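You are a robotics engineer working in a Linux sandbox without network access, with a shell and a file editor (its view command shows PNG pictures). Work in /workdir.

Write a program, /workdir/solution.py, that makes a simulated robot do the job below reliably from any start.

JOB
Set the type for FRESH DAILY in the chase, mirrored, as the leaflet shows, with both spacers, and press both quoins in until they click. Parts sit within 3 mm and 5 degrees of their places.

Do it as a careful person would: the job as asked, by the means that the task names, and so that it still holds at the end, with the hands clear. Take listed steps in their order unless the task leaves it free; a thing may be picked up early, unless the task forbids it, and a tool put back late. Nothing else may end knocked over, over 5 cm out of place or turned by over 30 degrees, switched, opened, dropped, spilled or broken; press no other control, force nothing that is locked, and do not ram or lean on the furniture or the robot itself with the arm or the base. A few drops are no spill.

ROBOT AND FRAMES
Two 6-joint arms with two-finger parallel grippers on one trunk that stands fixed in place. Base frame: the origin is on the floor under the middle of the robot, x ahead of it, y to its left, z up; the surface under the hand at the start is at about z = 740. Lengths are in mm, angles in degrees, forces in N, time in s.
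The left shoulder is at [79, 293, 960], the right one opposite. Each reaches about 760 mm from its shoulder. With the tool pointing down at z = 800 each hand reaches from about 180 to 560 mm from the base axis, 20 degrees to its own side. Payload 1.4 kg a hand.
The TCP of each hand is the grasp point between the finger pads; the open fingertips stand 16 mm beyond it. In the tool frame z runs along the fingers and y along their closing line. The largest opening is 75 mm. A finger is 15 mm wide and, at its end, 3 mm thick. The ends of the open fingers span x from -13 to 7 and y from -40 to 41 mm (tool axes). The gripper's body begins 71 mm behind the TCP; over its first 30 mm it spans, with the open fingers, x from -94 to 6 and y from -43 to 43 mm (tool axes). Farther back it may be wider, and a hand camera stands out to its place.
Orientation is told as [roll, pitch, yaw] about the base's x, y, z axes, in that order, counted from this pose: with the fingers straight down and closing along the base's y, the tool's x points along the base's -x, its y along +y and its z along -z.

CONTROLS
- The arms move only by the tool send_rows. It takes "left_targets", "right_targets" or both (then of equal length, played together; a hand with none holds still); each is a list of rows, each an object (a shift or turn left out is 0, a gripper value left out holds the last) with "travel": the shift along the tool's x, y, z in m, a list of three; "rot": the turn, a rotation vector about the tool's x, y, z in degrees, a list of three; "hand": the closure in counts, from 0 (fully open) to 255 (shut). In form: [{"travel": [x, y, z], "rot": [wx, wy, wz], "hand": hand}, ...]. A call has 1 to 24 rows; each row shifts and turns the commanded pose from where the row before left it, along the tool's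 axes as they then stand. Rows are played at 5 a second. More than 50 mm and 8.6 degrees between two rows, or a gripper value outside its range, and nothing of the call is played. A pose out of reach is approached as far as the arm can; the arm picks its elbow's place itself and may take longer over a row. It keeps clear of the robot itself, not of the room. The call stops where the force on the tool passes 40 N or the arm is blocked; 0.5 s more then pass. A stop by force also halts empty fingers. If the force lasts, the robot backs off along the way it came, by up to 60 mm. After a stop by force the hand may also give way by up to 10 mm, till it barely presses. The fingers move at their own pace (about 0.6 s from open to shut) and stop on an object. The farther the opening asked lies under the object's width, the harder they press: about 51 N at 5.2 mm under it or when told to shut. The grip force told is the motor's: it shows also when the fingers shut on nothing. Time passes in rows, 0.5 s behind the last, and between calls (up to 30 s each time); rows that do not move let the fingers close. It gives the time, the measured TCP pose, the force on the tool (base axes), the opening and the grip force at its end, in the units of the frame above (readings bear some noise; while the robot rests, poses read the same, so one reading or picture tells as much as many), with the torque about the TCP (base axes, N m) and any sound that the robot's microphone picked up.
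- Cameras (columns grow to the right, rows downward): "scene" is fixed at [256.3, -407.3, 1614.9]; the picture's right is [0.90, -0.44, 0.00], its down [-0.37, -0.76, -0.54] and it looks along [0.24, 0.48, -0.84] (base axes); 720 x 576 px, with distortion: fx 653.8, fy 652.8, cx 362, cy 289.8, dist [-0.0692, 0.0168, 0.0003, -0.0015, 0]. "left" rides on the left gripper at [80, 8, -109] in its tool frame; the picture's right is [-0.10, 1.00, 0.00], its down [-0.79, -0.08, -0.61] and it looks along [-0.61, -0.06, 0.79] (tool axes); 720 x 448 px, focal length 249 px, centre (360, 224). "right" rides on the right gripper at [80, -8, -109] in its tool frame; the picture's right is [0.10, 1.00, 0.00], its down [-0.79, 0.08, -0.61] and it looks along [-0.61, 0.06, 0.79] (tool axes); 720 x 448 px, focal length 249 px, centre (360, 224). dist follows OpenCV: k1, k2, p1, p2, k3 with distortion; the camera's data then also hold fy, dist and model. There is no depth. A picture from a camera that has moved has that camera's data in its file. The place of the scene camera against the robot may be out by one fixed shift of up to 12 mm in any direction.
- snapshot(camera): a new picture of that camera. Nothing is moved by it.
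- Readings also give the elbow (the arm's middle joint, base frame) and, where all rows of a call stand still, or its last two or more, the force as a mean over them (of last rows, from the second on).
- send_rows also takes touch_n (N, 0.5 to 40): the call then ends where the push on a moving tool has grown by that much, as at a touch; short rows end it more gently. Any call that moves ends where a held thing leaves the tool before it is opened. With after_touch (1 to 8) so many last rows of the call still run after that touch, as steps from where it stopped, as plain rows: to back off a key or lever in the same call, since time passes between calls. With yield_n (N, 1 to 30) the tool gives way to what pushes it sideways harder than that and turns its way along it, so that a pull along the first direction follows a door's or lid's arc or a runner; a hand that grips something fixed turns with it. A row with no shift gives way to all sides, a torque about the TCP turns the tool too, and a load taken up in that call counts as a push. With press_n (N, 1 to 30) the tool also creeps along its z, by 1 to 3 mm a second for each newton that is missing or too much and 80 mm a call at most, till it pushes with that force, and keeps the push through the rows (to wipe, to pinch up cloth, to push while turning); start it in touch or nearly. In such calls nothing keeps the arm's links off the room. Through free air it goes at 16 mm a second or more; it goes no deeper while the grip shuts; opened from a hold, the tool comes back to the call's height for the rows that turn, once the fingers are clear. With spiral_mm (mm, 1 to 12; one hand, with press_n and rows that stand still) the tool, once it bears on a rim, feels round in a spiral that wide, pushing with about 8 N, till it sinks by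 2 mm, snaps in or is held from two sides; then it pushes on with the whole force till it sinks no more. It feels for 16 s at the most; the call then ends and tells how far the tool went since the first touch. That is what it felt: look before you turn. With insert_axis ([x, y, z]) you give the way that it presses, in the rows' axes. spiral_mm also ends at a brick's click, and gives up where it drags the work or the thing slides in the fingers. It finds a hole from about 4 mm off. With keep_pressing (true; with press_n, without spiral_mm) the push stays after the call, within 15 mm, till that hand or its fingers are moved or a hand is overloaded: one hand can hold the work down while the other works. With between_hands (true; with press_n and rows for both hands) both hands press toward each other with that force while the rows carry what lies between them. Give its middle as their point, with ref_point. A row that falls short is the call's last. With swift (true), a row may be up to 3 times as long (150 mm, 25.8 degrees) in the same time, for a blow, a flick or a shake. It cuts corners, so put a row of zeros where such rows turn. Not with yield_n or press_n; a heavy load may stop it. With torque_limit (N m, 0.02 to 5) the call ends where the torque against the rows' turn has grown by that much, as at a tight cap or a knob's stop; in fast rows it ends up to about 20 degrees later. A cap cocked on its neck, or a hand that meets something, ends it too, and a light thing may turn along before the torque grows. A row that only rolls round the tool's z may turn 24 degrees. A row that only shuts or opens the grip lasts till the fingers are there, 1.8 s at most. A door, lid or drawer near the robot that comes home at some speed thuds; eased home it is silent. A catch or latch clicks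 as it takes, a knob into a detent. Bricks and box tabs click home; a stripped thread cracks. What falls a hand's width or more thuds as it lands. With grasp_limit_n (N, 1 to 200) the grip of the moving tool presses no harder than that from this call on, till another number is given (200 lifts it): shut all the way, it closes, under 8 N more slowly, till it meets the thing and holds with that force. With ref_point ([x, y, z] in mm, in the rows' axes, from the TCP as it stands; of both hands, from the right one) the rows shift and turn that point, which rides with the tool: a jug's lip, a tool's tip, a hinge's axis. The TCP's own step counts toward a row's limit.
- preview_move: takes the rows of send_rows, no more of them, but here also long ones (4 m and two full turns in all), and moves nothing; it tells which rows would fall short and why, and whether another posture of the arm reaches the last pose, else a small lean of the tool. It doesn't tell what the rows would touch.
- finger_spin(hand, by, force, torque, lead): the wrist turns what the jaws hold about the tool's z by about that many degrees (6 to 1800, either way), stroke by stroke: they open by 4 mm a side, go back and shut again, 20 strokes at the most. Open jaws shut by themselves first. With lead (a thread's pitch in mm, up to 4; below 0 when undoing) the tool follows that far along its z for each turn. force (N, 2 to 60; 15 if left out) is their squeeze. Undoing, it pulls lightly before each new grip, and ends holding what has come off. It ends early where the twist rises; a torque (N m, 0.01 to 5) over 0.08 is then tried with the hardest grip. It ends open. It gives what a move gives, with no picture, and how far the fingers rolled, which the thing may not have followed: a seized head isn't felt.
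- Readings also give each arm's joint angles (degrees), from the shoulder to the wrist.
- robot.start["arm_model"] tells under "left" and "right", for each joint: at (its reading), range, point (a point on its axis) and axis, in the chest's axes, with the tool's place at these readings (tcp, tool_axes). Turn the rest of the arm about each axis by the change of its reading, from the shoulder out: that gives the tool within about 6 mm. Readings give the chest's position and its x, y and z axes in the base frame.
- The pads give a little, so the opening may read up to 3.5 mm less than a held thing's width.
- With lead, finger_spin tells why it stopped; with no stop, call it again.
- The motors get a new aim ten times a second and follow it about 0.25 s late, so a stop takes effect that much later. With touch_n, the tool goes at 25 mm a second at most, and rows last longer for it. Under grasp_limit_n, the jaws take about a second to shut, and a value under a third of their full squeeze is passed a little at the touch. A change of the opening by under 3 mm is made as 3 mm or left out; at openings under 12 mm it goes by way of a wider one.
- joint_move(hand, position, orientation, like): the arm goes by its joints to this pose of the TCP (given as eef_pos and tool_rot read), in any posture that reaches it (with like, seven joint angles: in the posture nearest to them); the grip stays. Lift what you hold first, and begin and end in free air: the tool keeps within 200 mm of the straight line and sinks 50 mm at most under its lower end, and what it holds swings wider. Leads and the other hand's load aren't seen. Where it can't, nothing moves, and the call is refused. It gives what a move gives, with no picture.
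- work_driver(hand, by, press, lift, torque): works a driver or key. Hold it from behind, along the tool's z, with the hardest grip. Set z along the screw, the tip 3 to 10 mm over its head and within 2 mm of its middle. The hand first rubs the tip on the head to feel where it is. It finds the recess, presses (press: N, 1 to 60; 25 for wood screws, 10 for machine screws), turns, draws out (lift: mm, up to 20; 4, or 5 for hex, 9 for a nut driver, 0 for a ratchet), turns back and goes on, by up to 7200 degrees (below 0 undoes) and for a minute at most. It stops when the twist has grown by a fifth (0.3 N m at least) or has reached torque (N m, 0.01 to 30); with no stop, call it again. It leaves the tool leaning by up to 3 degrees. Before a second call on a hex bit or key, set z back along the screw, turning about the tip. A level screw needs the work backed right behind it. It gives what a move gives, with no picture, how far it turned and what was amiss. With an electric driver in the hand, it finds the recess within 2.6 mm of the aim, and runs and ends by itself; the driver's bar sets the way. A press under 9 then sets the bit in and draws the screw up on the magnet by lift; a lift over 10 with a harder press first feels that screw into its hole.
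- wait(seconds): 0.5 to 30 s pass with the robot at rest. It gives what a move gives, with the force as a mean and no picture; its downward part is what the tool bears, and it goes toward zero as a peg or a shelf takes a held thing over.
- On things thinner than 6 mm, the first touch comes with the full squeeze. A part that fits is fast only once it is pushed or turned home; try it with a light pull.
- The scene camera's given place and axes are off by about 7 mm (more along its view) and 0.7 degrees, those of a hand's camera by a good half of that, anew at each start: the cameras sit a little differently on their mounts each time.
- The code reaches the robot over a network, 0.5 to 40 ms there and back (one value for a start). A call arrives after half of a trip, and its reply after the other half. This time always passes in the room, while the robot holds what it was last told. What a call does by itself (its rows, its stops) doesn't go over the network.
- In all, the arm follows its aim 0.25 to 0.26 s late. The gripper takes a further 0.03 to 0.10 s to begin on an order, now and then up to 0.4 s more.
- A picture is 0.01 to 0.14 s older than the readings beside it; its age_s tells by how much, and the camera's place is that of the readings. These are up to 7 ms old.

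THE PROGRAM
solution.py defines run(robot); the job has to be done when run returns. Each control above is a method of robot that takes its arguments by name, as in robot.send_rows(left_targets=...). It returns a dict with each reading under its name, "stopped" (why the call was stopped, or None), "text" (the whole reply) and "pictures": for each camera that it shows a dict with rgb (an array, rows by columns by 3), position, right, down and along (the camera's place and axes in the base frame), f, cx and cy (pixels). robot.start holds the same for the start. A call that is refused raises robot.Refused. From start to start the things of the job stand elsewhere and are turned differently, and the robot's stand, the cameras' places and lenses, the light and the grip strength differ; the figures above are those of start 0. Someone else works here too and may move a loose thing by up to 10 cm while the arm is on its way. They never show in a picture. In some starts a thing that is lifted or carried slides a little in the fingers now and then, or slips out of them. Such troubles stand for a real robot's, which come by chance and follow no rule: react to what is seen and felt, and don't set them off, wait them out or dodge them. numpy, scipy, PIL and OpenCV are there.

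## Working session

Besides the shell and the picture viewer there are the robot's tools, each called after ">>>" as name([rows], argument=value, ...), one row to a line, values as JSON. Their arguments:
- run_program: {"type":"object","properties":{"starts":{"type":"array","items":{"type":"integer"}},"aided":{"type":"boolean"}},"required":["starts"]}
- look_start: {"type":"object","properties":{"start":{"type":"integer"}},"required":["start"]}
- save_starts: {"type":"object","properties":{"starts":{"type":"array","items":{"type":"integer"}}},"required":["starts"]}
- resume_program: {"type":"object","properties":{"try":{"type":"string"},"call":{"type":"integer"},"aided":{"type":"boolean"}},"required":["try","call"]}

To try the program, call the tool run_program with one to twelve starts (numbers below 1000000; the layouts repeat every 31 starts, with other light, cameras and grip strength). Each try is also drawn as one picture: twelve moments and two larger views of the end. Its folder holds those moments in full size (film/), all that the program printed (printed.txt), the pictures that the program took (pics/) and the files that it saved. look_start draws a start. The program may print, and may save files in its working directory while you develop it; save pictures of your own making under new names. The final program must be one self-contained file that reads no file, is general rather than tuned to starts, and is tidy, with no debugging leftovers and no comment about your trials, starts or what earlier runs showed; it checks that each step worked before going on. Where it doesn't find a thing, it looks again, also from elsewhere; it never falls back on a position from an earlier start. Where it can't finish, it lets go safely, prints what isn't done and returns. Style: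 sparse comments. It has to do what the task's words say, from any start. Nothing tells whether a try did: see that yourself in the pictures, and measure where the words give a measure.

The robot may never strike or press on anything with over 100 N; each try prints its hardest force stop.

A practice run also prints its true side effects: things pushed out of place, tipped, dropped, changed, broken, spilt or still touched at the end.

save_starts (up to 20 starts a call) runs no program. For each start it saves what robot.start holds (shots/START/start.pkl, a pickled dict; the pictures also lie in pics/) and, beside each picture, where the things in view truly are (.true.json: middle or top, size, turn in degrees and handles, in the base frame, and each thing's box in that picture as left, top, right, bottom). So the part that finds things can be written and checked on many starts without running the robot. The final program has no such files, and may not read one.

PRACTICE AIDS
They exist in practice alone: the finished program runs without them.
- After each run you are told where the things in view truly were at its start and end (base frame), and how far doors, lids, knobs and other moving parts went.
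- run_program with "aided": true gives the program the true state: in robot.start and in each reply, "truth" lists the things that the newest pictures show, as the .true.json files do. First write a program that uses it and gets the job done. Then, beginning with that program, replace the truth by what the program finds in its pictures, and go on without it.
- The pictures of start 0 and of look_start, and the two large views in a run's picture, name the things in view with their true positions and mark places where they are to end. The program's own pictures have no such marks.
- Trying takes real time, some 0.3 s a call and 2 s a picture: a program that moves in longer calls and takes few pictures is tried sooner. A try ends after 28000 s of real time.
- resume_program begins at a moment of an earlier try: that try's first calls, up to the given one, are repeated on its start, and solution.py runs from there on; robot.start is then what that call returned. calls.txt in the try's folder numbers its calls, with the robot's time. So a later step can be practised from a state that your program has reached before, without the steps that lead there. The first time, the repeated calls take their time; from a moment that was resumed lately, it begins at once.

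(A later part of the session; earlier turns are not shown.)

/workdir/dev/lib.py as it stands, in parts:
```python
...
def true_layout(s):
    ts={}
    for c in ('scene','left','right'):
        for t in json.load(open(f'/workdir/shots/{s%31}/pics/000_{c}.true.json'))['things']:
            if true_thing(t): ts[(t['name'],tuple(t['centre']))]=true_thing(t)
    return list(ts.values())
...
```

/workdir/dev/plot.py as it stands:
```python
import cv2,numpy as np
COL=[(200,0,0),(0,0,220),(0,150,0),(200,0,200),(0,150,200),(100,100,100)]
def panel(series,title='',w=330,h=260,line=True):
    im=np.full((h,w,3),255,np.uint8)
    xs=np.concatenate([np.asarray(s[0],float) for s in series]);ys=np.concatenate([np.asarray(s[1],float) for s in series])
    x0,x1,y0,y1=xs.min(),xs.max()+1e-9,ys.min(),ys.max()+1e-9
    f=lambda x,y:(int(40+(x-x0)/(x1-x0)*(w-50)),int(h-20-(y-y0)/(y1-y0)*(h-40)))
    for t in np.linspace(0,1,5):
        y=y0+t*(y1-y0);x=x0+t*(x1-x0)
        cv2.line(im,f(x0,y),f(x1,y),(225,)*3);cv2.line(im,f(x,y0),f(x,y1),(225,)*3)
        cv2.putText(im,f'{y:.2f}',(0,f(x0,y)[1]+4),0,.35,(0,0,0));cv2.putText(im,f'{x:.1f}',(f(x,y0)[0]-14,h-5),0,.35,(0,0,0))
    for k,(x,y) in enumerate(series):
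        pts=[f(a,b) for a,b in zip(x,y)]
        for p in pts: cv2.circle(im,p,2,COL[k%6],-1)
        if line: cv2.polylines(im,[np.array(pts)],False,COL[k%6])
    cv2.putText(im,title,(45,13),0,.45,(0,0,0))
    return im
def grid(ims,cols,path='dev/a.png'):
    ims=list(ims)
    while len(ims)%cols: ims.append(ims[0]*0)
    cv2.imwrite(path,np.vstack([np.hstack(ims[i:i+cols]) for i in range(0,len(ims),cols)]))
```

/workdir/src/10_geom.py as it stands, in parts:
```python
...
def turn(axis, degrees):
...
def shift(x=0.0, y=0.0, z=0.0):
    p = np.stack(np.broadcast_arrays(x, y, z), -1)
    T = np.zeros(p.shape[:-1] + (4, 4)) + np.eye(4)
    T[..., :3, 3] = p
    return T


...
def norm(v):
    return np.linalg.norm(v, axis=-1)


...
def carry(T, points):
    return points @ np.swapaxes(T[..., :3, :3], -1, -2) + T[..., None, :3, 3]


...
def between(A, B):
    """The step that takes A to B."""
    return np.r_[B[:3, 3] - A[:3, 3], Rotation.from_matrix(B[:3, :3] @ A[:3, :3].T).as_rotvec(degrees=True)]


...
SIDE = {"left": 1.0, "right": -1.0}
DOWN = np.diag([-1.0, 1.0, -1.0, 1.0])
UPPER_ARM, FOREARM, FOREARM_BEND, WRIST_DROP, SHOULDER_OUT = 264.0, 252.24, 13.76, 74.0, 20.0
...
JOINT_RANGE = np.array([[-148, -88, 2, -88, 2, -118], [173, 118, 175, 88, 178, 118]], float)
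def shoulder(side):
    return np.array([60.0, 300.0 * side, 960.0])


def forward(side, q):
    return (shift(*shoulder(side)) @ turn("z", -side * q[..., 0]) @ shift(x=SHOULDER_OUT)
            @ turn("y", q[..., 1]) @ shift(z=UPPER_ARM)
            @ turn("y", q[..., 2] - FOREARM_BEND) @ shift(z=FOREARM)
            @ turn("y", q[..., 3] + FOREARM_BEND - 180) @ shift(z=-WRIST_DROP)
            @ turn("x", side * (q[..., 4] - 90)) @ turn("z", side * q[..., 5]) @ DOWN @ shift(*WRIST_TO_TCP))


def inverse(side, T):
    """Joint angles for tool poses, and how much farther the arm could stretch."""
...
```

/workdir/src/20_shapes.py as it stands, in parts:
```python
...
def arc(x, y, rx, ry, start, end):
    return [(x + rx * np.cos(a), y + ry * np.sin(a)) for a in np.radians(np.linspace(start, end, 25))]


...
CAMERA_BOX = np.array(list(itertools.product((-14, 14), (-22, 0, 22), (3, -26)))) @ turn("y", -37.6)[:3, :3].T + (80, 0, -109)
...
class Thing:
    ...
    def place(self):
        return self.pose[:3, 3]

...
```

```bash
cd /workdir; tail -60 runs/012_start28/trace.txt | tr -s ' ' | cut -c1-200; tail -5 runs/012_start28/calls.txt | cut -c1-400; cat dev/lib.py
```

```text
 jog [ 0. 0. 0. 0. -0.3 -0.2] [ 0. -0.2 0.1 0. -0.1 0. ]
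 #115 corr [ 0.1 -0.3 -1.1 -0.1 -0. 0. ] ch0.88/229 grip0.77 [-0. 0.1 -0.1] at [-0.1 19.2 1.5 -0.2 1.2 -0.1] F [0. 2. 0.]
 jog [ 0. 0. 0. 0. -0.3 -0.2] [ 0. 0. -0.1 0. 0. -0.1]
 #117 corr [-0.6 -0.4 -0.4 -0. 0.1 -0.1] ch0.89/229 grip0.78 [-0. 0.1 -0.1] at [-0.2 19.3 1.4 -0. 1.3 -0.1] F [-2. -1. -0.]
 steer miss 1.2 [ 0.2 0.7 -1.4 0. -1.3 0.1]
 #123 look right t=121 corr [ 0.6 1.2 1.8 0. -0.2 0.1] c9 n 14
SET s[ -1.6 -54.3 -0.2]0.8 l[-0.4 21. 0.1]0.7
PLAN F right w22 tilt 0/0>0/0 from [ 287.5 -161.3 754. ] to [ 464.9 -114.8 761. ]
 #127 look right t=126 corr [-1.7 -5.4 1.3 0.5 -0.8 -0.2] F7 P7 q6 c9 n 14
 #131 corr [ 1. -0.6 -0.5 -0.1 -0.2 -0.2] ch0.85/294
 steer miss 0.9 [-0.1 2.8 3. 0.5 -0.2 0.7]
 #133 corr [-0.4 -0.7 -0.9 -0.2 -0.1 -0.1] ch0.79/268
 jog [ 0. -0.6 0. 0.4 0. 0.3] [-0.2 -0.6 0. 0.3 0.1 0.3]
 #135 corr [-1. 0.7 -0.7 -0. 0.2 0.3] ch0.78/272
 steer miss 0.7 [-0.2 0.4 0.7 0.2 0.1 0.3]
 #139 look right t=140 corr [-1.6 -0.2 1.4 -0.1 -0.9 0.1] D6 Y8 q5 c8 n 13
 grip0.61 [ 0.3 -0. 0.5] at [ 27.2 -36.7 43.2 -0.1 -0.7 0.2] F [-2. 0. 2.]
 #141 corr [-0.2 -0.4 -1.1 -0.3 0.1 -0.2] ch0.85/363 grip0.63 [ 0.1 -0. 0.3] at [ 27. -35.4 19. -0.2 0.3 0.1] F [-2. -0. 2.]
 steer miss 0.4 [ 1.2 -0.9 0. 0.2 -0.3 -0.1]
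 jog [ 0. 0.5 0. -0.8 0. 0. ] [ 0. 0.3 0. -0.6 0.1 0.1]
 #143 corr [0. 0.4 0.4 0. 0. 0.1] ch0.86/357 grip0.63 [-0.1 -0. 0. ] at [ 28.8 -34.5 16.7 -0.1 0.1 0. ] F [-3. -0. 0.]
 jog [0. 0.1 0. 0. 0. 0.2] [0. 0. 0. 0.1 0. 0.2]
 #145 corr [ 0.5 0.2 -0.2 0.1 -0. -0. ] ch0.85/356 grip0.64 [-0. 0. -0.] at [ 28.9 -34.3 16.5 -0.2 0.1 -0.2] F [-5. -2. -1.]
 jog [0. 1.4 0. 0. 0. 0. ] [ 0. 1.6 -0.1 0.1 0. 0. ]
 #147 corr [ 0. -0. -0.6 -0.1 -0. -0. ] ch0.81/381 grip0.55 [0. 0. 0.1] at [ 24.1 -36.4 4.4 -0.8 1.7 -0.3] F [-7. -2. 1.]
 jog [ 0. 0.4 0. -1.2 0.5 0. ] [ 0. 0.2 0. -0.6 0.3 0. ]
 #149 corr [-0.7 0.2 -0. -0.1 0.1 -0. ] ch0.80/373 grip0.54 [ 0. -0. 0.] at [ 25.6 -36.4 2.3 -1.1 1.3 -0.3] F [-4. -2. -0.]
 jog [ 0. 0.2 0. -0.8 0. -1.1] [ 0. 0. 0.1 -0.2 -0.2 -0.8]
 #151 corr [ 0.3 0. 0.5 -0.1 -0. -0.1] ch0.81/371 grip0.55 [0. 0. 0.1] at [ 25.9 -36.3 2.4 -1. 1.4 0.4] F [3. 3. 2.]
 jog [ 0. 0.2 0. -0.7 0.3 0. ] [ 0. 0. -0.1 0. 0. 0.1]
 #153 corr [-0.4 -0. -0.1 -0.2 0. 0.1] ch0.79/371 grip0.55 [-0. -0. -0.] at [ 26. -36.1 2.6 -1.2 1.3 0.3] F [-4. -1. 2.]
 jog [ 0. 0.3 0. -0.7 0.3 0. ] [ 0. 0. 0.1 -0.1 0. 0. ]
 #155 corr [0.2 0. 0.4 0. 0. 0. ] ch0.79/370 grip0.56 [ 0. -0. 0.] at [ 26.1 -36.1 2.6 -1.2 1.3 0.3] F [2. 2. 3.]
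 jog [ 0. 0.3 0. -0.7 0.3 0. ] [0.2 0. 0. 0. 0.1 0. ]
 #157 corr [ 0.5 -1. 0.2 -0. 0. -0.2] ch0.78/370 grip0.53 [ 0. 0. -0.1] at [ 26.1 -36. 2.8 -1.3 1.2 0.3] F [3. 1. 2.]
 jog [ 0. 0.3 0. -0.7 0.3 0. ] [ 0. 0. -0.1 0. 0. 0. ]
 #159 corr [-0.5 -0.2 -0.4 -0. 0.1 -0. ] ch0.78/370 grip0.57 [0. 0. 0.] at [ 26.1 -36.1 2.8 -1.3 1.2 0.3] F [-5. -2. 2.]
 jog [ 0. 0.3 0. -0.7 0.3 0. ] [-0.1 0.1 0. 0.1 0. 0. ]
 #161 corr [ 0.5 0.9 0.6 0.1 -0.1 0.1] ch0.80/370 grip0.56 [-0. -0. -0.] at [ 26.2 -36.1 2.7 -1.2 1.2 0.2] F [-8. -4. 2.]
 steer miss 2.2 [ 2. -0.1 -2.7 1.3 -1.2 -0.2]
 #167 look right t=160 corr [ 0.1 -1. -0.9 0.7 -0.1 -0.1] D7 Y8 q5 c8 n 13
SET s[ -2.8 -55. -0.1]0.8 l[-1. 21.4 0.4]0.3 F[ 27. -36.2 0.8]0.7
PLAN R right w36 tilt 20/0>20/0 from [257.2 174. 754. ] to [464.7 -90.6 761. ]
 #171 look right t=165 corr [-7.1 4.1 -6.2 -0.7 -0.1 0.1] A7 S7 L4 R7 H3 c7 n 13
 #175 corr [ 1.2 -0.1 0.2 -0.2 -0.2 -0.2] ch0.72/145
 #177 corr [-0.4 -0.2 -1. -0. 0.2 0. ] ch0.75/125
 jog [0. 0.2 0. 0.8 0. 0. ] [0.1 0.1 0. 0.3 0.1 0. ]
 #179 corr [ 0.9 0.6 1. 0.2 0. -0.1] ch0.75/126
 jog [0. 0.2 0. 0.7 0. 0.1] [ 0. 0. -0.1 0.1 -0.1 0.1]
 #181 corr [ 0. -1. -0.5 -0.2 -0. 0.1] ch0.75/127
 steer miss 1.2 [-0.9 -2.9 -2.2 -0.4 0.3 -0.1]
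 #183 corr [ 0. 0.1 0.1 0. -0. 0. ] ch0.74/127
 #185 corr [ 1. 0.1 0.4 0.1 -0. -0.1] ch0.74/128
 #187 corr [-0.3 0.1 0.1 -0. 0.1 0. ] ch0.74/129
 #189 corr [-0.3 -0.6 -0.5 -0.1 0.1 -0.1] ch0.76/130
 #191 corr [ 1. 0.1 0.2 0.1 -0.1 -0.1] ch0.72/150
 #193 corr [ 0. 0.2 0.1 0. -0. -0. ] ch0.70/163
 #195 corr [-0.1 -0.2 0. -0.1 0. 0.1] ch0.72/163
 #197 corr [-0.2 -0. -0.4 -0.1 0.1 -0.1] ch0.70/163
 steer miss 28.3 [ -1.3 -4.7 -28.3 -0.3 0.3 -0.1]
196 185.8 s send_rows
197 185.8 s snapshot
198 187.4 s send_rows
199 188.1 s send_rows
200 189.0 s send_rows
import os;os.environ["OMP_NUM_THREADS"]=os.environ["OPENBLAS_NUM_THREADS"]="1"
import glob,pickle,json,sys,time
sys.path.insert(0,'/workdir/dev')
for _f in sorted(glob.glob('/workdir/src/*.py')): exec(compile(open(_f).read(),_f,'exec'))
np.set_printoptions(suppress=True,precision=2,linewidth=200)
from plot import grid,panel
def draw(view,things,sc=3,crop=None,others=()):
    im=cv2.resize((view.image*[1,1.05,1.05])[...,::-1].clip(0,255).astype(np.uint8),None,fx=sc,fy=sc,interpolation=cv2.INTER_CUBIC)
    for t in things:
        o=Outline(view,t,[*things,*others])
        if not len(o.points): continue
        o.search(1.5);P=carry(t.pose,o.points);m=o.misses(P)
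        for u,w,tr,e in zip(view.project(P),o.weight,o.trust,m):
            cv2.circle(im,tuple(int(round(a)) for a in((u+.5)*sc-.5)),1 if w>.3 else 0,(0,255,0) if abs(e)<.8 and tr>.15 else (255,0,255),-1)
    if crop: im=im[int(crop[1]*sc):int(crop[3]*sc),int(crop[0]*sc):int(crop[2]*sc)]
    return im
def readpose(r,h): return frame(Rotation.from_euler('xyz',r[h+'_tool_rot'],degrees=True).as_matrix(),r[h+'_eef_pos'])@DOWN
def kind_of(n): return n.split()[1].upper() if n.startswith('letter') else {'spring quoin':'quoin'}.get(n,n)
def true_thing(t):
    k=kind_of(t['name'])
    if k not in SHAPES: return None
    T=shift(*t['centre'][:2],np.mean(t['foot_top_z']))@turn('z',t['yaw']+90)
    if k=='quoin' and t['tilt']>45: T=T@turn('x',-90)
    return Thing(k,T)
def true_layout(s):
    ts={}
    for c in ('scene','left','right'):
        for t in json.load(open(f'/workdir/shots/{s%31}/pics/000_{c}.true.json'))['things']:
            if true_thing(t): ts[(t['name'],tuple(t['centre']))]=true_thing(t)
    return list(ts.values())
def describe(t):
    a,b=t.pick@t.grasp,t.put@t.grasp;f=lambda T:round(np.degrees(np.arctan2(-T[2,0],-T[2,2])));l=lambda T:round(np.degrees(np.arccos(min(1,abs(T[2,:3]).max()))))
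    return f"{t.arm.name[0]}{t.width}:{f(a)}{'/%d'%l(t.pick) if l(t.pick) else ''}{'>%d'%f(b) if f(a)!=f(b) else ''}{'/%d'%l(t.put) if l(t.put) else ''}"
```

View /workdir/start0/pics/000_scene.png

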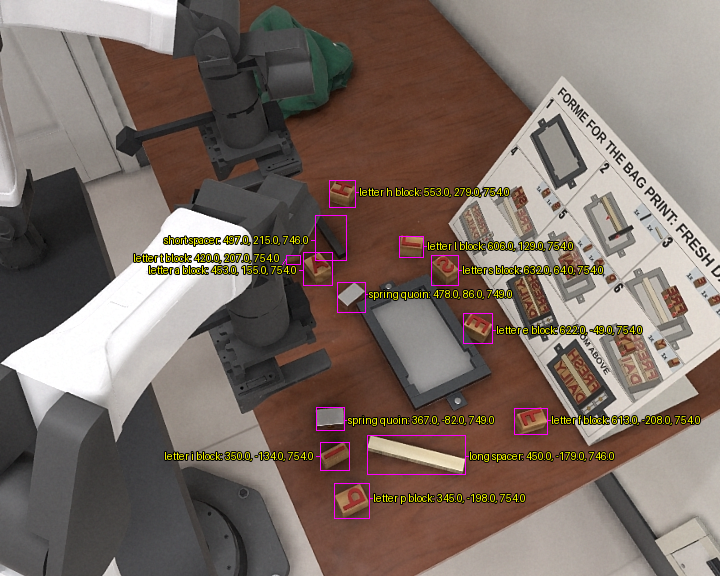

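```bash
cd /workdir; cat > solution.py <<'E'
def run(robot):
    s=robot.start
    print({k:s[k] for k in s if 'eef' in k or 'joint' in k or 'elbow' in k})
    r=robot.preview_move(right_targets=[dict(travel=[0,0,0.01])]*3)
    print(r['text'][:600])
    r=robot.send_rows(right_targets=[dict(travel=[0,0,0.01])]*2)
    print([l for l in r['text'].split('\n') if not l.startswith(('left_', 'right_', 'chest', 'clock'))], r['right_eef_pos'])
    r=robot.send_rows(left_targets=[dict(travel=[0,0.03,-0.02])]*5)
    print([l for l in r['text'].split('\n') if not l.startswith(('left_', 'right_', 'chest', 'clock'))], r['right_eef_pos'])
    r=robot.preview_move(right_targets=[dict(travel=[0,0,0.01])]*3)
    print(r['text'][:600])
E
```

```text
(no output)
```

>>> resume_program(try="012_start28", call=182, aided=true)

```text
start 28: the program ran to its end; ended at 175 s after 4 calls; force stops 0; side effects: none; picture: runs/013_start28/film.png
truly, at the start (base frame, mm): letter f block middle [294.0, -160.0, 754.0], turned 4.0 degrees; letter r block middle [267.0, 171.0, 754.0], turned -167.0 degrees; letter e block middle [291.0, -313.0, 754.0], turned -47.0 degrees; letter s block middle [262.0, 51.0, 754.0], turned -15.0 degrees; letter h block middle [229.0, 259.0, 754.0], turned -67.0 degrees; letter d block middle [605.0, 165.0, 754.0], turned 16.0 degrees; letter a block middle [338.0, 51.0, 754.0], turned 17.0 degrees; letter i block middle [389.0, -330.0, 754.0], turned -96.0 degrees; letter l block middle [234.0, 114.0, 754.0], turned 13.0 degrees; letter y block middle [473.0, 117.0, 754.0], turned 40.0 degrees; long spacer middle [261.0, -94.0, 746.0], turned 19.0 degrees; short spacer middle [508.0, 196.0, 746.0], turned -74.0 degrees; spring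 quoin middle [537.0, -259.0, 749.0], turned 155.0 degrees; spring quoin middle [351.0, -163.0, 749.0], turned -114.0 degrees; letter p block middle [245.0, -248.0, 754.0], turned -90.0 degrees; letter t block middle [320.0, 157.0, 754.0], turned -96.0 degrees
truly, at the end (base frame, mm): letter f block middle [467.0, -114.0, 762.0], turned -90.0 degrees; letter r block middle [267.0, 171.0, 754.0], turned -167.0 degrees; letter e block middle [291.0, -313.0, 754.0], turned -47.0 degrees; letter s block middle [262.0, 51.0, 754.0], turned -15.0 degrees; letter h block middle [229.0, 259.0, 754.0], turned -67.0 degrees; letter d block middle [605.0, 165.0, 754.0], turned 16.0 degrees; letter a block middle [338.0, 51.0, 754.0], turned 17.0 degrees; letter i block middle [389.0, -330.0, 754.0], turned -96.0 degrees; letter l block middle [234.0, 114.0, 754.0], turned 13.0 degrees; letter y block middle [473.0, 117.0, 754.0], turned 40.0 degrees; long spacer middle [438.0, -58.0, 754.0], turned 89.0 degrees; short spacer middle [441.0, -132.0, 754.0], turned -90.0 degrees; spring quoin middle [537.0, -259.0, 749.0], turned 155.0 degrees; spring quoin middle [351.0, -163.0, 749.0], turned -114.0 degrees; letter t block middle [320.0, 157.0, 754.0], turned -96.0 degrees; green work t-shirt middle [485.0, 553.0, 781.0], its own corners (two of the hem, then the upper outer ends) [[349.0, 597.0, 742.0], [485.0, 571.0, 741.0], [399.0, 476.0, 743.0], [415.0, 631.0, 741.0]], the middle of its top edge [624.0, 544.0, 749.0], 13% lying open
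{'left_eef_pos': [307.8, 414.9, 970.4], 'left_joint angles': [-25.4, 8.9, 0.0, 97.0, 73.2, 90.0, 3.0], 'left_elbow': [114.9, 326.0, 1221.1], 'right_eef_pos': [265.5, 171.8, 794.8], 'right_joint angles': [67.6, 57.8, 0.0, 60.2, 49.4, 105.2, 52.0], 'right_elbow': [153.1, -75.0, 1101.0], "right joints allow a turn about the tool's z of": [60.0, -100.0]}
right hand would fall short: row 1, 2, 3 (row 1: the arm would meet the robot's body; short by 10.0 mm and 0.0 degrees; no clear posture reaches the last pose from here; it does with the tool turned by [7.0, 13.0, 4.0] degrees about the base axes)
["right hand out of reach, approached as far as the arm can: row 1 (row 1: the arm would meet the robot's body; short by 9.0 mm and 0.0 degrees)", "right joints allow a turn about the tool's z of: [60.0, -100.0]"] [265.5, 171.9, 794.9]
['left hand out of reach, approached as far as the arm can: row 4 (row 4: joint 4 at its end (1 is at the shoulder); short by 37.0 mm and 0.0 degrees)', "left joints allow a turn about the tool's z of: [100.0, -140.0]"] [265.5, 172.1, 794.9]
right hand would fall short: row 1, 2, 3 (row 1: the arm would meet the robot's body; short by 10.0 mm and 0.0 degrees; no clear posture reaches the last pose from here; it does with the tool turned by [7.0, 13.0, 4.0] degrees about the base axes)
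```

```bash
cd /workdir; cat src/10_geom.py > solution.py; cat >> solution.py <<'E'

import pickle
def run(robot):
    s=robot.start; rng=np.random.default_rng(int(abs(s['left_eef_pos'][0])*10)); out=[]
    for name,side in SIDE.items():
        q0=np.delete(s[name+'_joint angles'],2); A=forward(side,q0); n=0
        while n<450:
            T=shift(rng.uniform(150,480),side*rng.uniform(-260,420),rng.uniform(757,790))@turn('z',rng.uniform(-180,180))@turn('y',-rng.uniform(-35,50))@DOWN
            q,slack=inverse(side,T)
            if slack<5 or np.minimum(q-JOINT_RANGE[0],JOINT_RANGE[1]-q).min()<3: continue
            n+=1; d=between(A,T); 
            try: t=robot.preview_move(**{name+'_targets':[dict(travel=(d[:3]@A[:3,:3]/1000).tolist(),rot=(d[3:]@A[:3,:3]).tolist())]})['text']
            except robot.Refused as e: t='REF'+str(e)
            out.append((name,T,q,slack,t))
    pickle.dump(out,open('probe.pkl','wb'))
E
```

```text
(no output)
```

>>> run_program(starts=[28,3], aided=true)

```text
start 28: the program ran to its end; ended at 2 s after 900 calls; force stops 0; side effects: none; picture: runs/014_start28/film.png
truly, at the start (base frame, mm): letter f block middle [294.0, -160.0, 754.0], turned 4.0 degrees; letter r block middle [267.0, 171.0, 754.0], turned -167.0 degrees; letter e block middle [291.0, -313.0, 754.0], turned -47.0 degrees; letter s block middle [262.0, 51.0, 754.0], turned -15.0 degrees; letter h block middle [229.0, 259.0, 754.0], turned -67.0 degrees; letter d block middle [605.0, 165.0, 754.0], turned 16.0 degrees; letter a block middle [338.0, 51.0, 754.0], turned 17.0 degrees; letter i block middle [389.0, -330.0, 754.0], turned -96.0 degrees; letter l block middle [234.0, 114.0, 754.0], turned 13.0 degrees; letter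 y block middle [473.0, 117.0, 754.0], turned 40.0 degrees; long spacer middle [261.0, -94.0, 746.0], turned 19.0 degrees; short spacer middle [508.0, 196.0, 746.0], turned -74.0 degrees; spring quoin middle [537.0, -259.0, 749.0], turned 155.0 degrees; spring quoin middle [351.0, -163.0, 749.0], turned -114.0 degrees; letter p block middle [245.0, -248.0, 754.0], turned -90.0 degrees; letter t block middle [320.0, 157.0, 754.0], turned -96.0 degrees
truly, at the end (base frame, mm): letter f block middle [294.0, -160.0, 754.0], turned 4.0 degrees; letter r block middle [267.0, 171.0, 754.0], turned -167.0 degrees; letter e block middle [291.0, -313.0, 754.0], turned -47.0 degrees; letter s block middle [262.0, 51.0, 754.0], turned -15.0 degrees; letter h block middle [229.0, 259.0, 754.0], turned -67.0 degrees; letter d block middle [605.0, 165.0, 754.0], turned 16.0 degrees; letter a block middle [338.0, 51.0, 754.0], turned 17.0 degrees; letter i block middle [389.0, -330.0, 754.0], turned -96.0 degrees; letter l block middle [234.0, 114.0, 754.0], turned 13.0 degrees; letter y block middle [473.0, 117.0, 754.0], turned 40.0 degrees; long spacer middle [261.0, -94.0, 746.0], turned 19.0 degrees; short spacer middle [508.0, 196.0, 746.0], turned -74.0 degrees; spring quoin middle [537.0, -259.0, 749.0], turned 155.0 degrees; spring quoin middle [351.0, -163.0, 749.0], turned -114.0 degrees; letter p block middle [245.0, -248.0, 754.0], turned -90.0 degrees; letter t block middle [320.0, 157.0, 754.0], turned -96.0 degrees

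start 3: the program ran to its end; ended at 21 s after 900 calls; force stops 0; side effects: none; picture: runs/014_start3/film.png
truly, at the start (base frame, mm): letter f block middle [601.0, -206.0, 754.0], turned 85.0 degrees; letter r block middle [582.0, 275.0, 754.0], turned -88.0 degrees; letter e block middle [489.0, -245.0, 754.0], turned 123.0 degrees; letter s block middle [396.0, 43.0, 754.0], turned -80.0 degrees; letter h block middle [404.0, 120.0, 754.0], turned 132.0 degrees; letter d block middle [354.0, 308.0, 754.0], turned -113.0 degrees; letter a block middle [685.0, 243.0, 754.0], turned -154.0 degrees; letter i block middle [549.0, -270.0, 754.0], turned 141.0 degrees; letter l block middle [460.0, -15.0, 754.0], turned -72.0 degrees; letter y block middle [597.0, 200.0, 754.0], turned 66.0 degrees; long spacer middle [416.0, -147.0, 746.0], turned -178.0 degrees; short spacer middle [408.0, -42.0, 746.0], turned -171.0 degrees; spring quoin middle [496.0, -70.0, 749.0], turned 2.0 degrees; spring quoin middle [521.0, -144.0, 749.0], turned 75.0 degrees; letter t block middle [470.0, 207.0, 754.0], turned -96.0 degrees; letter p block middle [395.0, -198.0, 754.0], turned -90.0 degrees
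truly, at the end (base frame, mm): letter f block middle [601.0, -206.0, 754.0], turned 85.0 degrees; letter r block middle [582.0, 275.0, 754.0], turned -88.0 degrees; letter e block middle [489.0, -245.0, 754.0], turned 123.0 degrees; letter s block middle [396.0, 43.0, 754.0], turned -80.0 degrees; letter h block middle [404.0, 120.0, 754.0], turned 132.0 degrees; letter d block middle [354.0, 308.0, 754.0], turned -113.0 degrees; letter a block middle [685.0, 243.0, 754.0], turned -154.0 degrees; letter i block middle [549.0, -270.0, 754.0], turned 141.0 degrees; letter l block middle [460.0, -15.0, 754.0], turned -72.0 degrees; letter y block middle [597.0, 200.0, 754.0], turned 66.0 degrees; long spacer middle [416.0, -147.0, 746.0], turned -178.0 degrees; short spacer middle [408.0, -42.0, 746.0], turned -171.0 degrees; spring quoin middle [496.0, -70.0, 749.0], turned 2.0 degrees; spring quoin middle [521.0, -144.0, 749.0], turned 75.0 degrees; letter t block middle [470.0, 207.0, 754.0], turned -96.0 degrees; letter p block middle [395.0, -198.0, 754.0], turned -90.0 degrees
```

```bash
cd /workdir; cat > dev/probe.py <<'E'
from lib import *
import re
D=pickle.load(open('runs/014_start28/probe.pkl','rb'))+pickle.load(open('runs/014_start3/probe.pkl','rb'))
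C=collections.Counter(re.sub(r'[-\d.]+','#',d[4]).replace('left','H').replace('right','H')[:190] for d in D)
for k,v in C.most_common(12): print(v,k)
E
python3 dev/probe.py; cat dev/plot.py
```

```text
1174 every row is in reach
248 H hand would fall short: row # (row #: the arm would meet the robot's body; short by # mm and # degrees; no clear posture reaches the last pose from here)
189 H hand would fall short: row # (row #: the arm would meet the robot's body; short by # mm and # degrees; no clear posture reaches the last pose from here; it does with the tool turned by [#,
109 H hand would fall short: row # (row #: the arm would meet the other arm; short by # mm and # degrees; no clear posture reaches the last pose from here; it does with the tool turned by [#, #,
52 H hand would fall short: row # (row #: the arm would meet the other arm; short by # mm and # degrees; no clear posture reaches the last pose from here)
13 H hand would fall short: row # (row #: joint # at its end (# is at the shoulder); short by # mm and # degrees; no clear posture reaches the last pose from here)
8 H hand would fall short: row # (row #: the arm would meet the robot's body; short by # mm and # degrees; another posture of the arm reaches the last pose)
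3 H hand would fall short: row # (row #: joint # at its end (# is at the shoulder); short by # mm and # degrees; another posture of the arm reaches the last pose)
2 H hand would fall short: row # (row #: the arm would meet the other arm; short by # mm and # degrees; another posture of the arm reaches the last pose)
1 H hand would fall short: row # (row #: joint # at its end (# is at the shoulder); short by # mm and # degrees; no clear posture reaches the last pose from here; it does with the tool turned 
1 H hand would fall short: row # (row #: the arm can't take that pose from this posture; short by # mm and # degrees; no clear posture reaches the last pose from here)
import cv2,numpy as np
COL=[(200,0,0),(0,0,220),(0,150,0),(200,0,200),(0,150,200),(100,100,100)]
def panel(series,title='',w=330,h=260,line=True):
    im=np.full((h,w,3),255,np.uint8)
    xs=np.concatenate([np.asarray(s[0],float) for s in series]);ys=np.concatenate([np.asarray(s[1],float) for s in series])
    x0,x1,y0,y1=xs.min(),xs.max()+1e-9,ys.min(),ys.max()+1e-9
    f=lambda x,y:(int(40+(x-x0)/(x1-x0)*(w-50)),int(h-20-(y-y0)/(y1-y0)*(h-40)))
    for t in np.linspace(0,1,5):
        y=y0+t*(y1-y0);x=x0+t*(x1-x0)
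        cv2.line(im,f(x0,y),f(x1,y),(225,)*3);cv2.line(im,f(x,y0),f(x,y1),(225,)*3)
        cv2.putText(im,f'{y:.2f}',(0,f(x0,y)[1]+4),0,.35,(0,0,0));cv2.putText(im,f'{x:.1f}',(f(x,y0)[0]-14,h-5),0,.35,(0,0,0))
    for k,(x,y) in enumerate(series):
        pts=[f(a,b) for a,b in zip(x,y)]
        for p in pts: cv2.circle(im,p,2,COL[k%6],-1)
        if line: cv2.polylines(im,[np.array(pts)],False,COL[k%6])
    cv2.putText(im,title,(45,13),0,.45,(0,0,0))
    return im
def grid(ims,cols,path='dev/a.png'):
    ims=list(ims)
    while len(ims)%cols: ims.append(ims[0]*0)
    cv2.imwrite(path,np.vstack([np.hstack(ims[i:i+cols]) for i in range(0,len(ims),cols)]))
```

```bash
cd /workdir; cat >> dev/probe.py <<'E'
ok=[d for d in D if d[4].startswith('every')]; bad=[d for d in D if "robot's body" in d[4] and 'no clear' in d[4]]
def joints(d):
    side=SIDE[d[0]];q=d[2]
    E=shift(*shoulder(side))@turn('z',-side*q[0])@shift(x=SHOULDER_OUT)@turn('y',q[1])@shift(z=UPPER_ARM)
    W=E@turn('y',q[2]-FOREARM_BEND)@shift(z=FOREARM); W2=W@turn('y',q[3]+FOREARM_BEND-180)@shift(z=-WRIST_DROP)
    return np.array([X[:3,3]*[1,side,1] for X in (E,W,W2,d[1])])
J=[np.array([joints(d) for d in S]) for S in (ok,bad)];Q=[np.array([d[2] for d in S]) for S in (ok,bad)]
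grid([panel([(q[:,a],q[:,b]) for q in Q],f'q{a+1} q{b+1}',400,330,False) for a,b in((0,1),(0,2),(3,4))]+[panel([(j[:,k,1],j[:,k,0]) for j in J],f'pt{k} y,x',400,330,False) for k in (0,1,3)],3)
E
python3 dev/probe.py >/dev/null
```

```text
(no output)
```

View /workdir/dev/a.png

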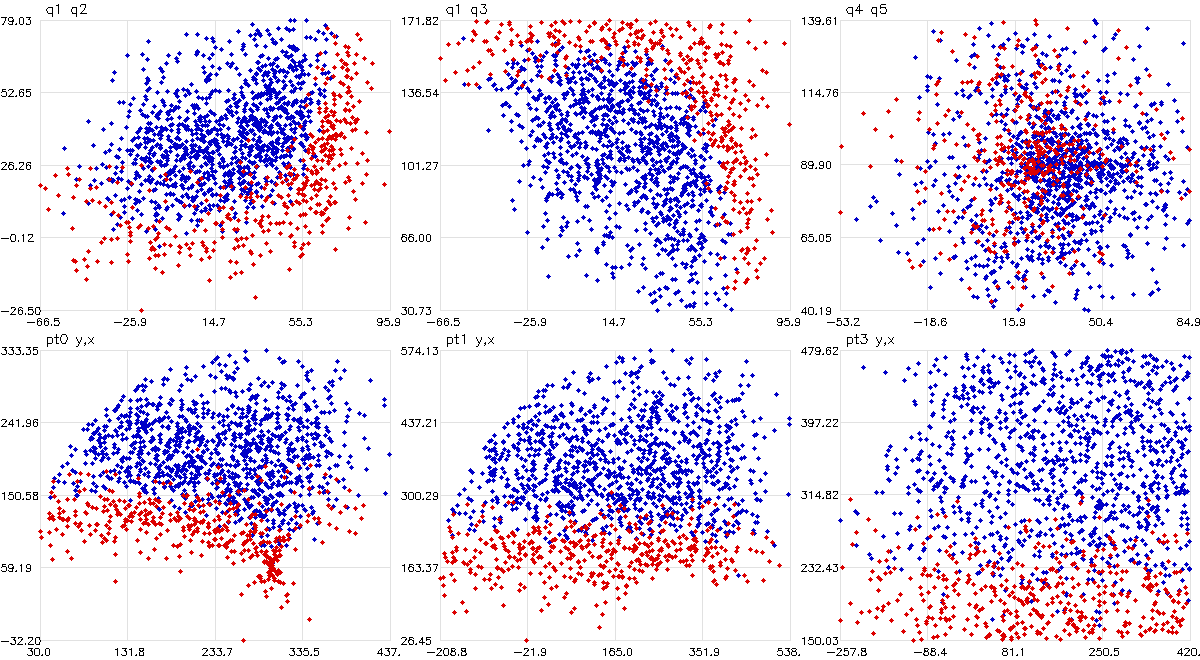

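```bash
cd /workdir; cat >> dev/probe.py <<'E'
from scipy.optimize import minimize
A=ok+bad;y=np.r_[np.ones(len(ok)),-np.ones(len(bad))]
T=np.array([d[1] for d in A]);JJ=np.concatenate(J)
names=['tip','cam','body_back','body_front','wrist','j4','mid']
loc=np.array([(0,0,0),(80,0,-109),(-70,0,-85),(-15,0,-85),(-44,0,-166)],float)
P=np.concatenate([carry(T,loc),JJ[:,1:2],(JJ[:,1:2]+JJ[:,2:3])/2],1)
def marg(p):
    x0,z0,z1=p[:3];dx=P[...,0]-x0;dz=np.maximum(np.maximum(z0-P[...,2],P[...,2]-z1),0)
    return (np.where(dz>0,np.hypot(np.maximum(dx,0),dz),dx)-p[3:])
def loss(p): return np.logaddexp(0,-y*marg(p).min(1)/4).clip(0,8).sum()+1e-3*((p[3:]-40)**2).sum()
for z0,z1 in((700,960),(880,960),(800,900)):
    r=minimize(loss,[150,z0,z1]+[40]*7,method='Powell');m=marg(r.x).min(1)
    print(r.fun,r.x,'wrong',(m*y<0).sum(),'worst bad',np.sort(m[y<0])[-8:],'worst ok',np.sort(m[y>0])[:4],np.bincount(marg(r.x).argmin(1)[abs(m)<15],minlength=7))
E
python3 dev/probe.py | tail -3
```

```text
213.000810745181 [ 144.87  700.   1063.61   40.54  -34.7    85.53   40.     89.27   69.24   40.  ] wrong 63 worst bad [19.04 21.07 21.87 22.36 22.6  26.97 37.37 47.82] worst ok [-76.35 -35.23 -18.53 -17.9 ] [20  2 19  0 71 19  0]
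199.78244196052725 [ 176.6   936.8  1177.35   40.     30.16   82.1    40.     61.47   27.77   36.32] wrong 77 worst bad [14.41 14.88 16.13 17.94 18.67 23.05 33.46 43.9 ] worst ok [-60.24 -16.2  -15.96 -15.16] [  0  64  18   0 108   3   3]
107.89800254557892 [176.61 707.13 854.57  -3.31   7.68  49.55  49.19  39.99  40.    40.  ] wrong 45 worst bad [3.21 4.28 4.64 5.03 5.34 6.47 8.13 9.3 ] worst ok [-79.35 -32.41 -19.29 -12.5 ] [ 2 52 36 74  0  0  0]
```

View /workdir/runs/013_start28/film.png

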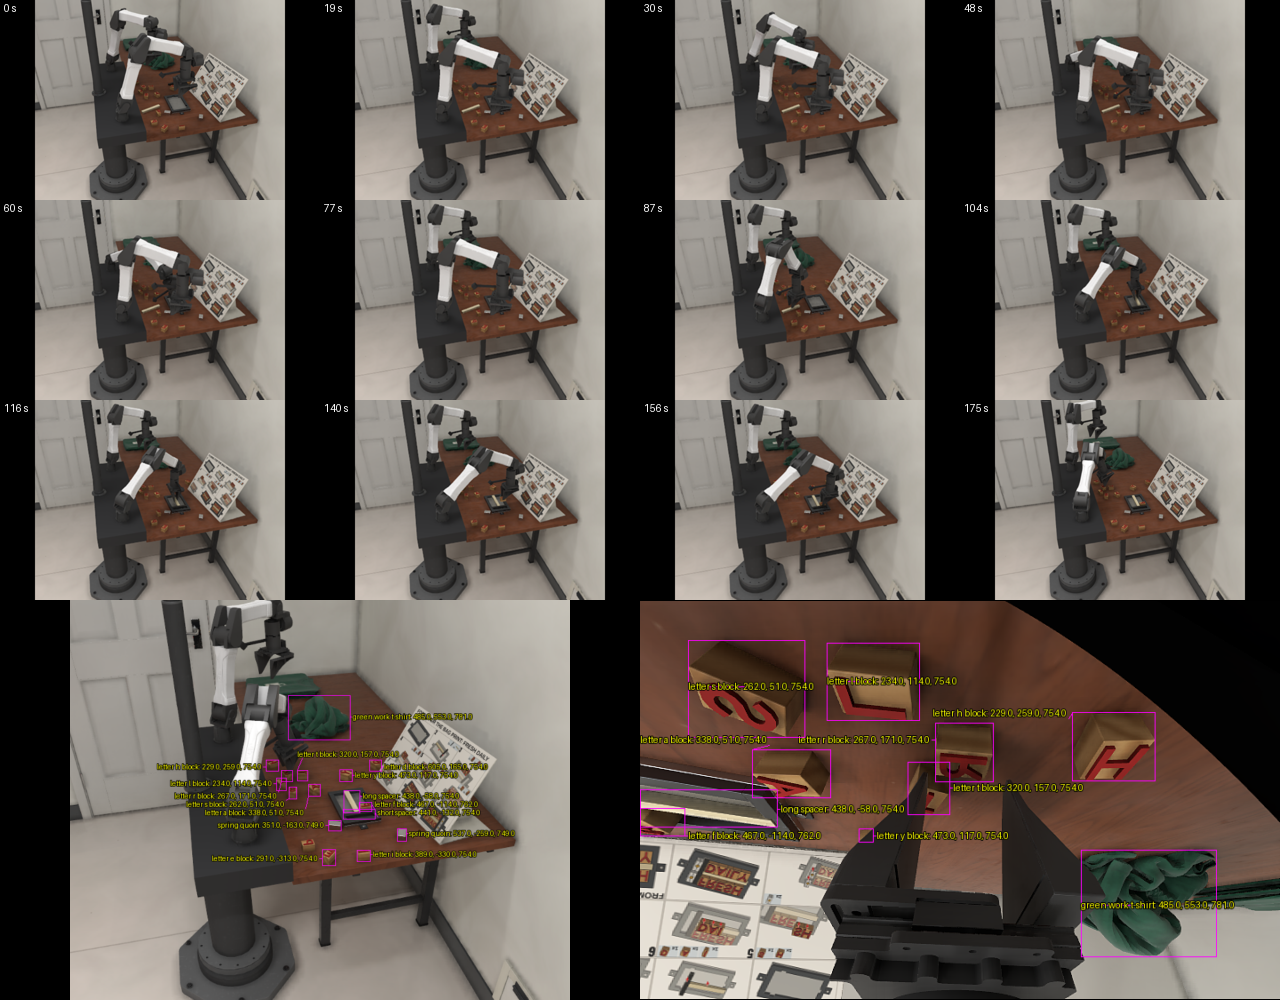

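```bash
cd /workdir; cat >> dev/probe.py <<'E'
print('---')
groups=[CAMERA_BOX,np.array(list(itertools.product((-94,7),(-48,0,48),(-71,-100)))),np.array([(-44+x,y,z) for x,y in arc(0,0,33,33,0,345)[::2] for z in (-100,-125,-150,-175,-200)]),np.array([(x,y,z) for z,xb in((16,-5),(-20,-38),(-58,-78)) for x in(xb,6) for y in(-45,45)])]
PP=[carry(T,g) for g in groups]+[JJ[:,1:2],(JJ[:,1:2]+JJ[:,2:3])/2]
def marg(p):
    x0,z0,z1,y1=p[:4];o=[]
    for P,r in zip(PP,p[4:]):
        d=np.stack([P[...,0]-x0,np.maximum(z0-P[...,2],P[...,2]-z1),abs(P[...,1])-y1],-1)
        o.append((norm(np.maximum(d,0))+np.minimum(d.max(-1),0)).min(1)-r)
    return np.array(o).T
def loss(p): return np.logaddexp(0,-y*marg(p).min(1)/3).clip(0,6).sum()+3e-3*((p[4:]-[15,15,15,15,40,40])**2).sum()
for z0,z1 in((700,890),(820,890),(800,930)):
    r=minimize(loss,[170,z0,z1,400]+[15,15,15,15,40,40],method='Powell');m=marg(r.x).min(1)
    print(r.fun,r.x,'wrong',(m*y<0).sum(),'worst bad',np.sort(m[y<0])[-8:],'worst ok',np.sort(m[y>0])[:4],np.bincount(marg(r.x).argmin(1)[abs(m)<15],minlength=6))
E
python3 dev/probe.py | tail -3; python3 - <<'E'
import sys;sys.path.insert(0,'/workdir/dev')
from lib import *
print(sorted((int(t.place[0]),s,t.kind[0],int(t.place[1])) for s in range(31) for t in true_layout(s))[:25])
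E
```

```text
74.32808039866755 [144.41 682.29 859.1  426.88   2.58  32.22  15.     6.66  40.    40.  ] wrong 35 worst bad [1.53 2.5  2.85 3.   3.34 3.78 6.79 7.36] worst ok [-29.06 -12.35  -8.72  -7.78] [54 90  0 12  0  0]
74.43228787669254 [149.22 610.56 858.72 425.49   0.01  27.78  15.     2.36  40.    40.  ] wrong 36 worst bad [1.55 2.48 2.63 3.29 3.5  5.12 8.06 9.31] worst ok [-29.43 -12.86  -9.09  -5.09] [55 91  0 12  0  0]
74.24831489550489 [146.37 525.06 860.96 427.29   0.69  30.18  15.     4.83  40.    40.  ] wrong 35 worst bad [1.39 2.42 2.93 3.07 3.43 3.7  6.22 7.28] worst ok [-28.98 -12.48  -8.65  -7.76] [54 90  0 12  0  0]
[(221, 25, 'I', 33), (222, 22, 's', -98), (229, 28, 'H', 259), (230, 18, 'I', -158), (233, 18, 'Y', 178), (233, 21, 'L', 139), (234, 28, 'L', 114), (234, 30, 'A', 12), (235, 25, 'D', 194), (238, 22, 'q', 6), (239, 18, 'F', -6), (241, 30, 'D', 214), (245, 18, 'P', -198), (245, 21, 'P', -198), (245, 22, 'D', 162), (245, 22, 'P', -248), (245, 25, 'P', -98), (245, 28, 'P', -248), (245, 30, 'P', -298), (246, 21, 'D', -3), (251, 22, 'L', 98), (252, 18, 'q', -263), (261, 28, 'l', -94), (262, 28, 'S', 51), (267, 28, 'R', 171)]
```

```bash
cd /workdir; cat >> dev/probe.py <<'E'
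print('---')
def marg(p):
    x0,z1,y1,xl,xh,yh,za,zb,rc,rf=p;o=[]
    for P,r in ((PP[0],rc),(carry(T,np.array(list(itertools.product(np.linspace(xl,xh,4),np.linspace(-yh,yh,5),np.linspace(za,zb,3))))),0),(PP[3],rf)):
        d=np.stack([P[...,0]-x0,P[...,2]-z1,abs(P[...,1])-y1],-1)
        o.append((norm(np.maximum(d,0))+np.minimum(d.max(-1),0)).min(1)-r-15)
    return np.array(o).T
p0=np.array([146,860,427,-94,7,48,-71,-110,0,0.])
def loss(p): return np.logaddexp(0,-y*marg(p).min(1)/2).clip(0,6).sum()+1e-3*((p-p0)**2).sum()
for k in range(3):
    r=minimize(loss,p0+np.random.randn(10)*8*k,method='Powell');m=marg(r.x).min(1)
    print(r.fun,r.x,'wrong',(m*y<0).sum(),'worst bad',np.sort(m[y<0])[-5:],'worst ok',np.sort(m[y>0])[:4],np.bincount(marg(r.x).argmin(1)[abs(m)<15],minlength=3))
E
python3 dev/probe.py | tail -3
```

```text
49.59045193405537 [148.21 847.59 424.21 -95.39   5.95  63.29 -48.68 -67.64  -8.73 -23.07] wrong 16 worst bad [1.85 2.94 3.29 8.16 8.18] worst ok [-8.2  -5.21 -4.03 -2.7 ] [ 58 105   3]
49.11683479977792 [ 140.45  841.88  423.77 -100.22   10.18   69.86  -42.72  -72.35   -1.66  -13.84] wrong 18 worst bad [1.27 1.55 1.71 6.83 7.09] worst ok [-7.35 -4.53 -3.87 -3.42] [ 54 110   2]
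126.41820867881266 [ 153.91  852.81  414.38 -128.32   16.16   17.71  -42.03 -107.05  -14.4     8.24] wrong 36 worst bad [4.06 5.93 6.08 7.25 8.61] worst ok [-38.43 -27.46 -26.85 -22.31] [57 17 87]
```

```bash
cd /workdir; ls runs/012_start28/pics | head -5; cat dev/fingerba.py | head -30; python3 -c "
import json
for t in json.load(open('shots/28/pics/000_scene.true.json'))['things']: print({k:t[k] for k in t if k not in('box','centre')})" | cut -c1-220 | sort -u -k2,4 | head -20
```

```text
000_left.json
000_left.png
000_right.json
000_right.png
000_scene.json
from lib import *
import lib
from scipy.optimize import least_squares
from scipy.sparse import lil_matrix
cams=[]
for s in range(31):
  d=pickle.load(open(f'shots/{s}/start.pkl','rb'))
  for h in SIDE:
    v=View(d['pictures'][h]);v.pose=inv(readpose(d,h))@v.pose;cams.append((v.pose,[(v,75.)]))
log=pickle.load(open('runs/008_start0/log.pkl','rb'))
for h in SIDE:
    L=[l for l in log if 'thing' not in l and h in l['pictures']];vs=[]
    for l,w in zip(L[:3],(75,50,25)):
        v=View(l['pictures'][h]);v.pose=inv(readpose(l['read'],h))@v.pose;vs.append((v,w))
    cams.append((v.pose,vs))
del log
def fit(m0,vs):
    v,w=vs[0];v.pose=m0
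    hand=Thing('hand',np.eye(4),hand_shape(w));v.hands=[hand];v.info=stiffness([3,3,3,.3,.3,.3])
    adjust([v],[hand],reaches=(14,10,6,4,2.5,1.5))
    for u,_ in vs: u.pose=v.pose
    return np.r_[between(m0,v.pose),hand.support]
out=np.array([fit(m,vs) for m,vs in cams]);print(out[::2].mean(0),out[1::2].mean(0),out.std(0))
F=lib.FINGER;F0=F.copy()
idx=[(i,4) for i in range(7)]+[(i,3) for i in range(2,7)]+[(i,2) for i in range(0,7)]+[(i,1) for i in range(3,7)]
sig=np.array([3]*7+[.15,.2,.3,1,1]+[.3,.3,.3,.3,.5,1,3]+[.3]*4)
for it in range(6):
    N=len(idx);H=np.diag(1/sig**2);g=np.array([F[i]-F0[i] for i in idx])/sig**2;back=[]
    for m0,vs in cams:
        A=[];B=[];r=[]
{'name': 'letter a block', 'size': [30.0, 36.0, 28.0], 'yaw': 17.0, 'tilt': 0, 'foot_top_z': [740.0, 768.0]}
{'name': 'letter d block', 'size': [27.0, 36.0, 28.0], 'yaw': 16.0, 'tilt': 0, 'foot_top_z': [740.0, 768.0]}
{'name': 'letter e block', 'size': [24.0, 36.0, 28.0], 'yaw': -47.0, 'tilt': 0, 'foot_top_z': [740.0, 768.0]}
{'name': 'letter f block', 'size': [22.0, 36.0, 28.0], 'yaw': 4.0, 'tilt': 0, 'foot_top_z': [740.0, 768.0]}
{'name': 'letter h block', 'size': [28.0, 36.0, 28.0], 'yaw': -67.0, 'tilt': 0, 'foot_top_z': [740.0, 768.0]}
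{'name': 'letter i block', 'size': [15.0, 36.0, 28.0], 'yaw': -96.0, 'tilt': 0, 'foot_top_z': [740.0, 768.0]}
{'name': 'letter l block', 'size': [22.0, 36.0, 28.0], 'yaw': 13.0, 'tilt': 0, 'foot_top_z': [740.0, 768.0]}
{'name': 'letter p block', 'size': [26.0, 36.0, 28.0], 'yaw': -90.0, 'tilt': 0, 'foot_top_z': [740.0, 768.0]}
{'name': 'letter r block', 'size': [26.0, 36.0, 28.0], 'yaw': -167.0, 'tilt': 0, 'foot_top_z': [740.0, 768.0]}
{'name': 'letter s block', 'size': [24.0, 36.0, 28.0], 'yaw': -15.0, 'tilt': 0, 'foot_top_z': [740.0, 768.0]}
{'name': 'letter t block', 'size': [26.0, 36.0, 28.0], 'yaw': -96.0, 'tilt': 0, 'foot_top_z': [740.0, 768.0]}
{'name': 'letter y block', 'size': [30.0, 36.0, 28.0], 'yaw': 40.0, 'tilt': 0, 'foot_top_z': [740.0, 768.0]}
{'name': 'long spacer', 'size': [131.0, 18.0, 13.0], 'yaw': 19.0, 'tilt': 0, 'foot_top_z': [740.0, 753.0]}
{'name': 'short spacer', 'size': [14.0, 102.0, 13.0], 'yaw': -74.0, 'tilt': 0, 'foot_top_z': [740.0, 753.0]}
{'name': 'spring quoin', 'size': [18.0, 38.0, 24.0], 'yaw': 155.0, 'tilt': 90, 'foot_top_z': [740.0, 758.0]}
```

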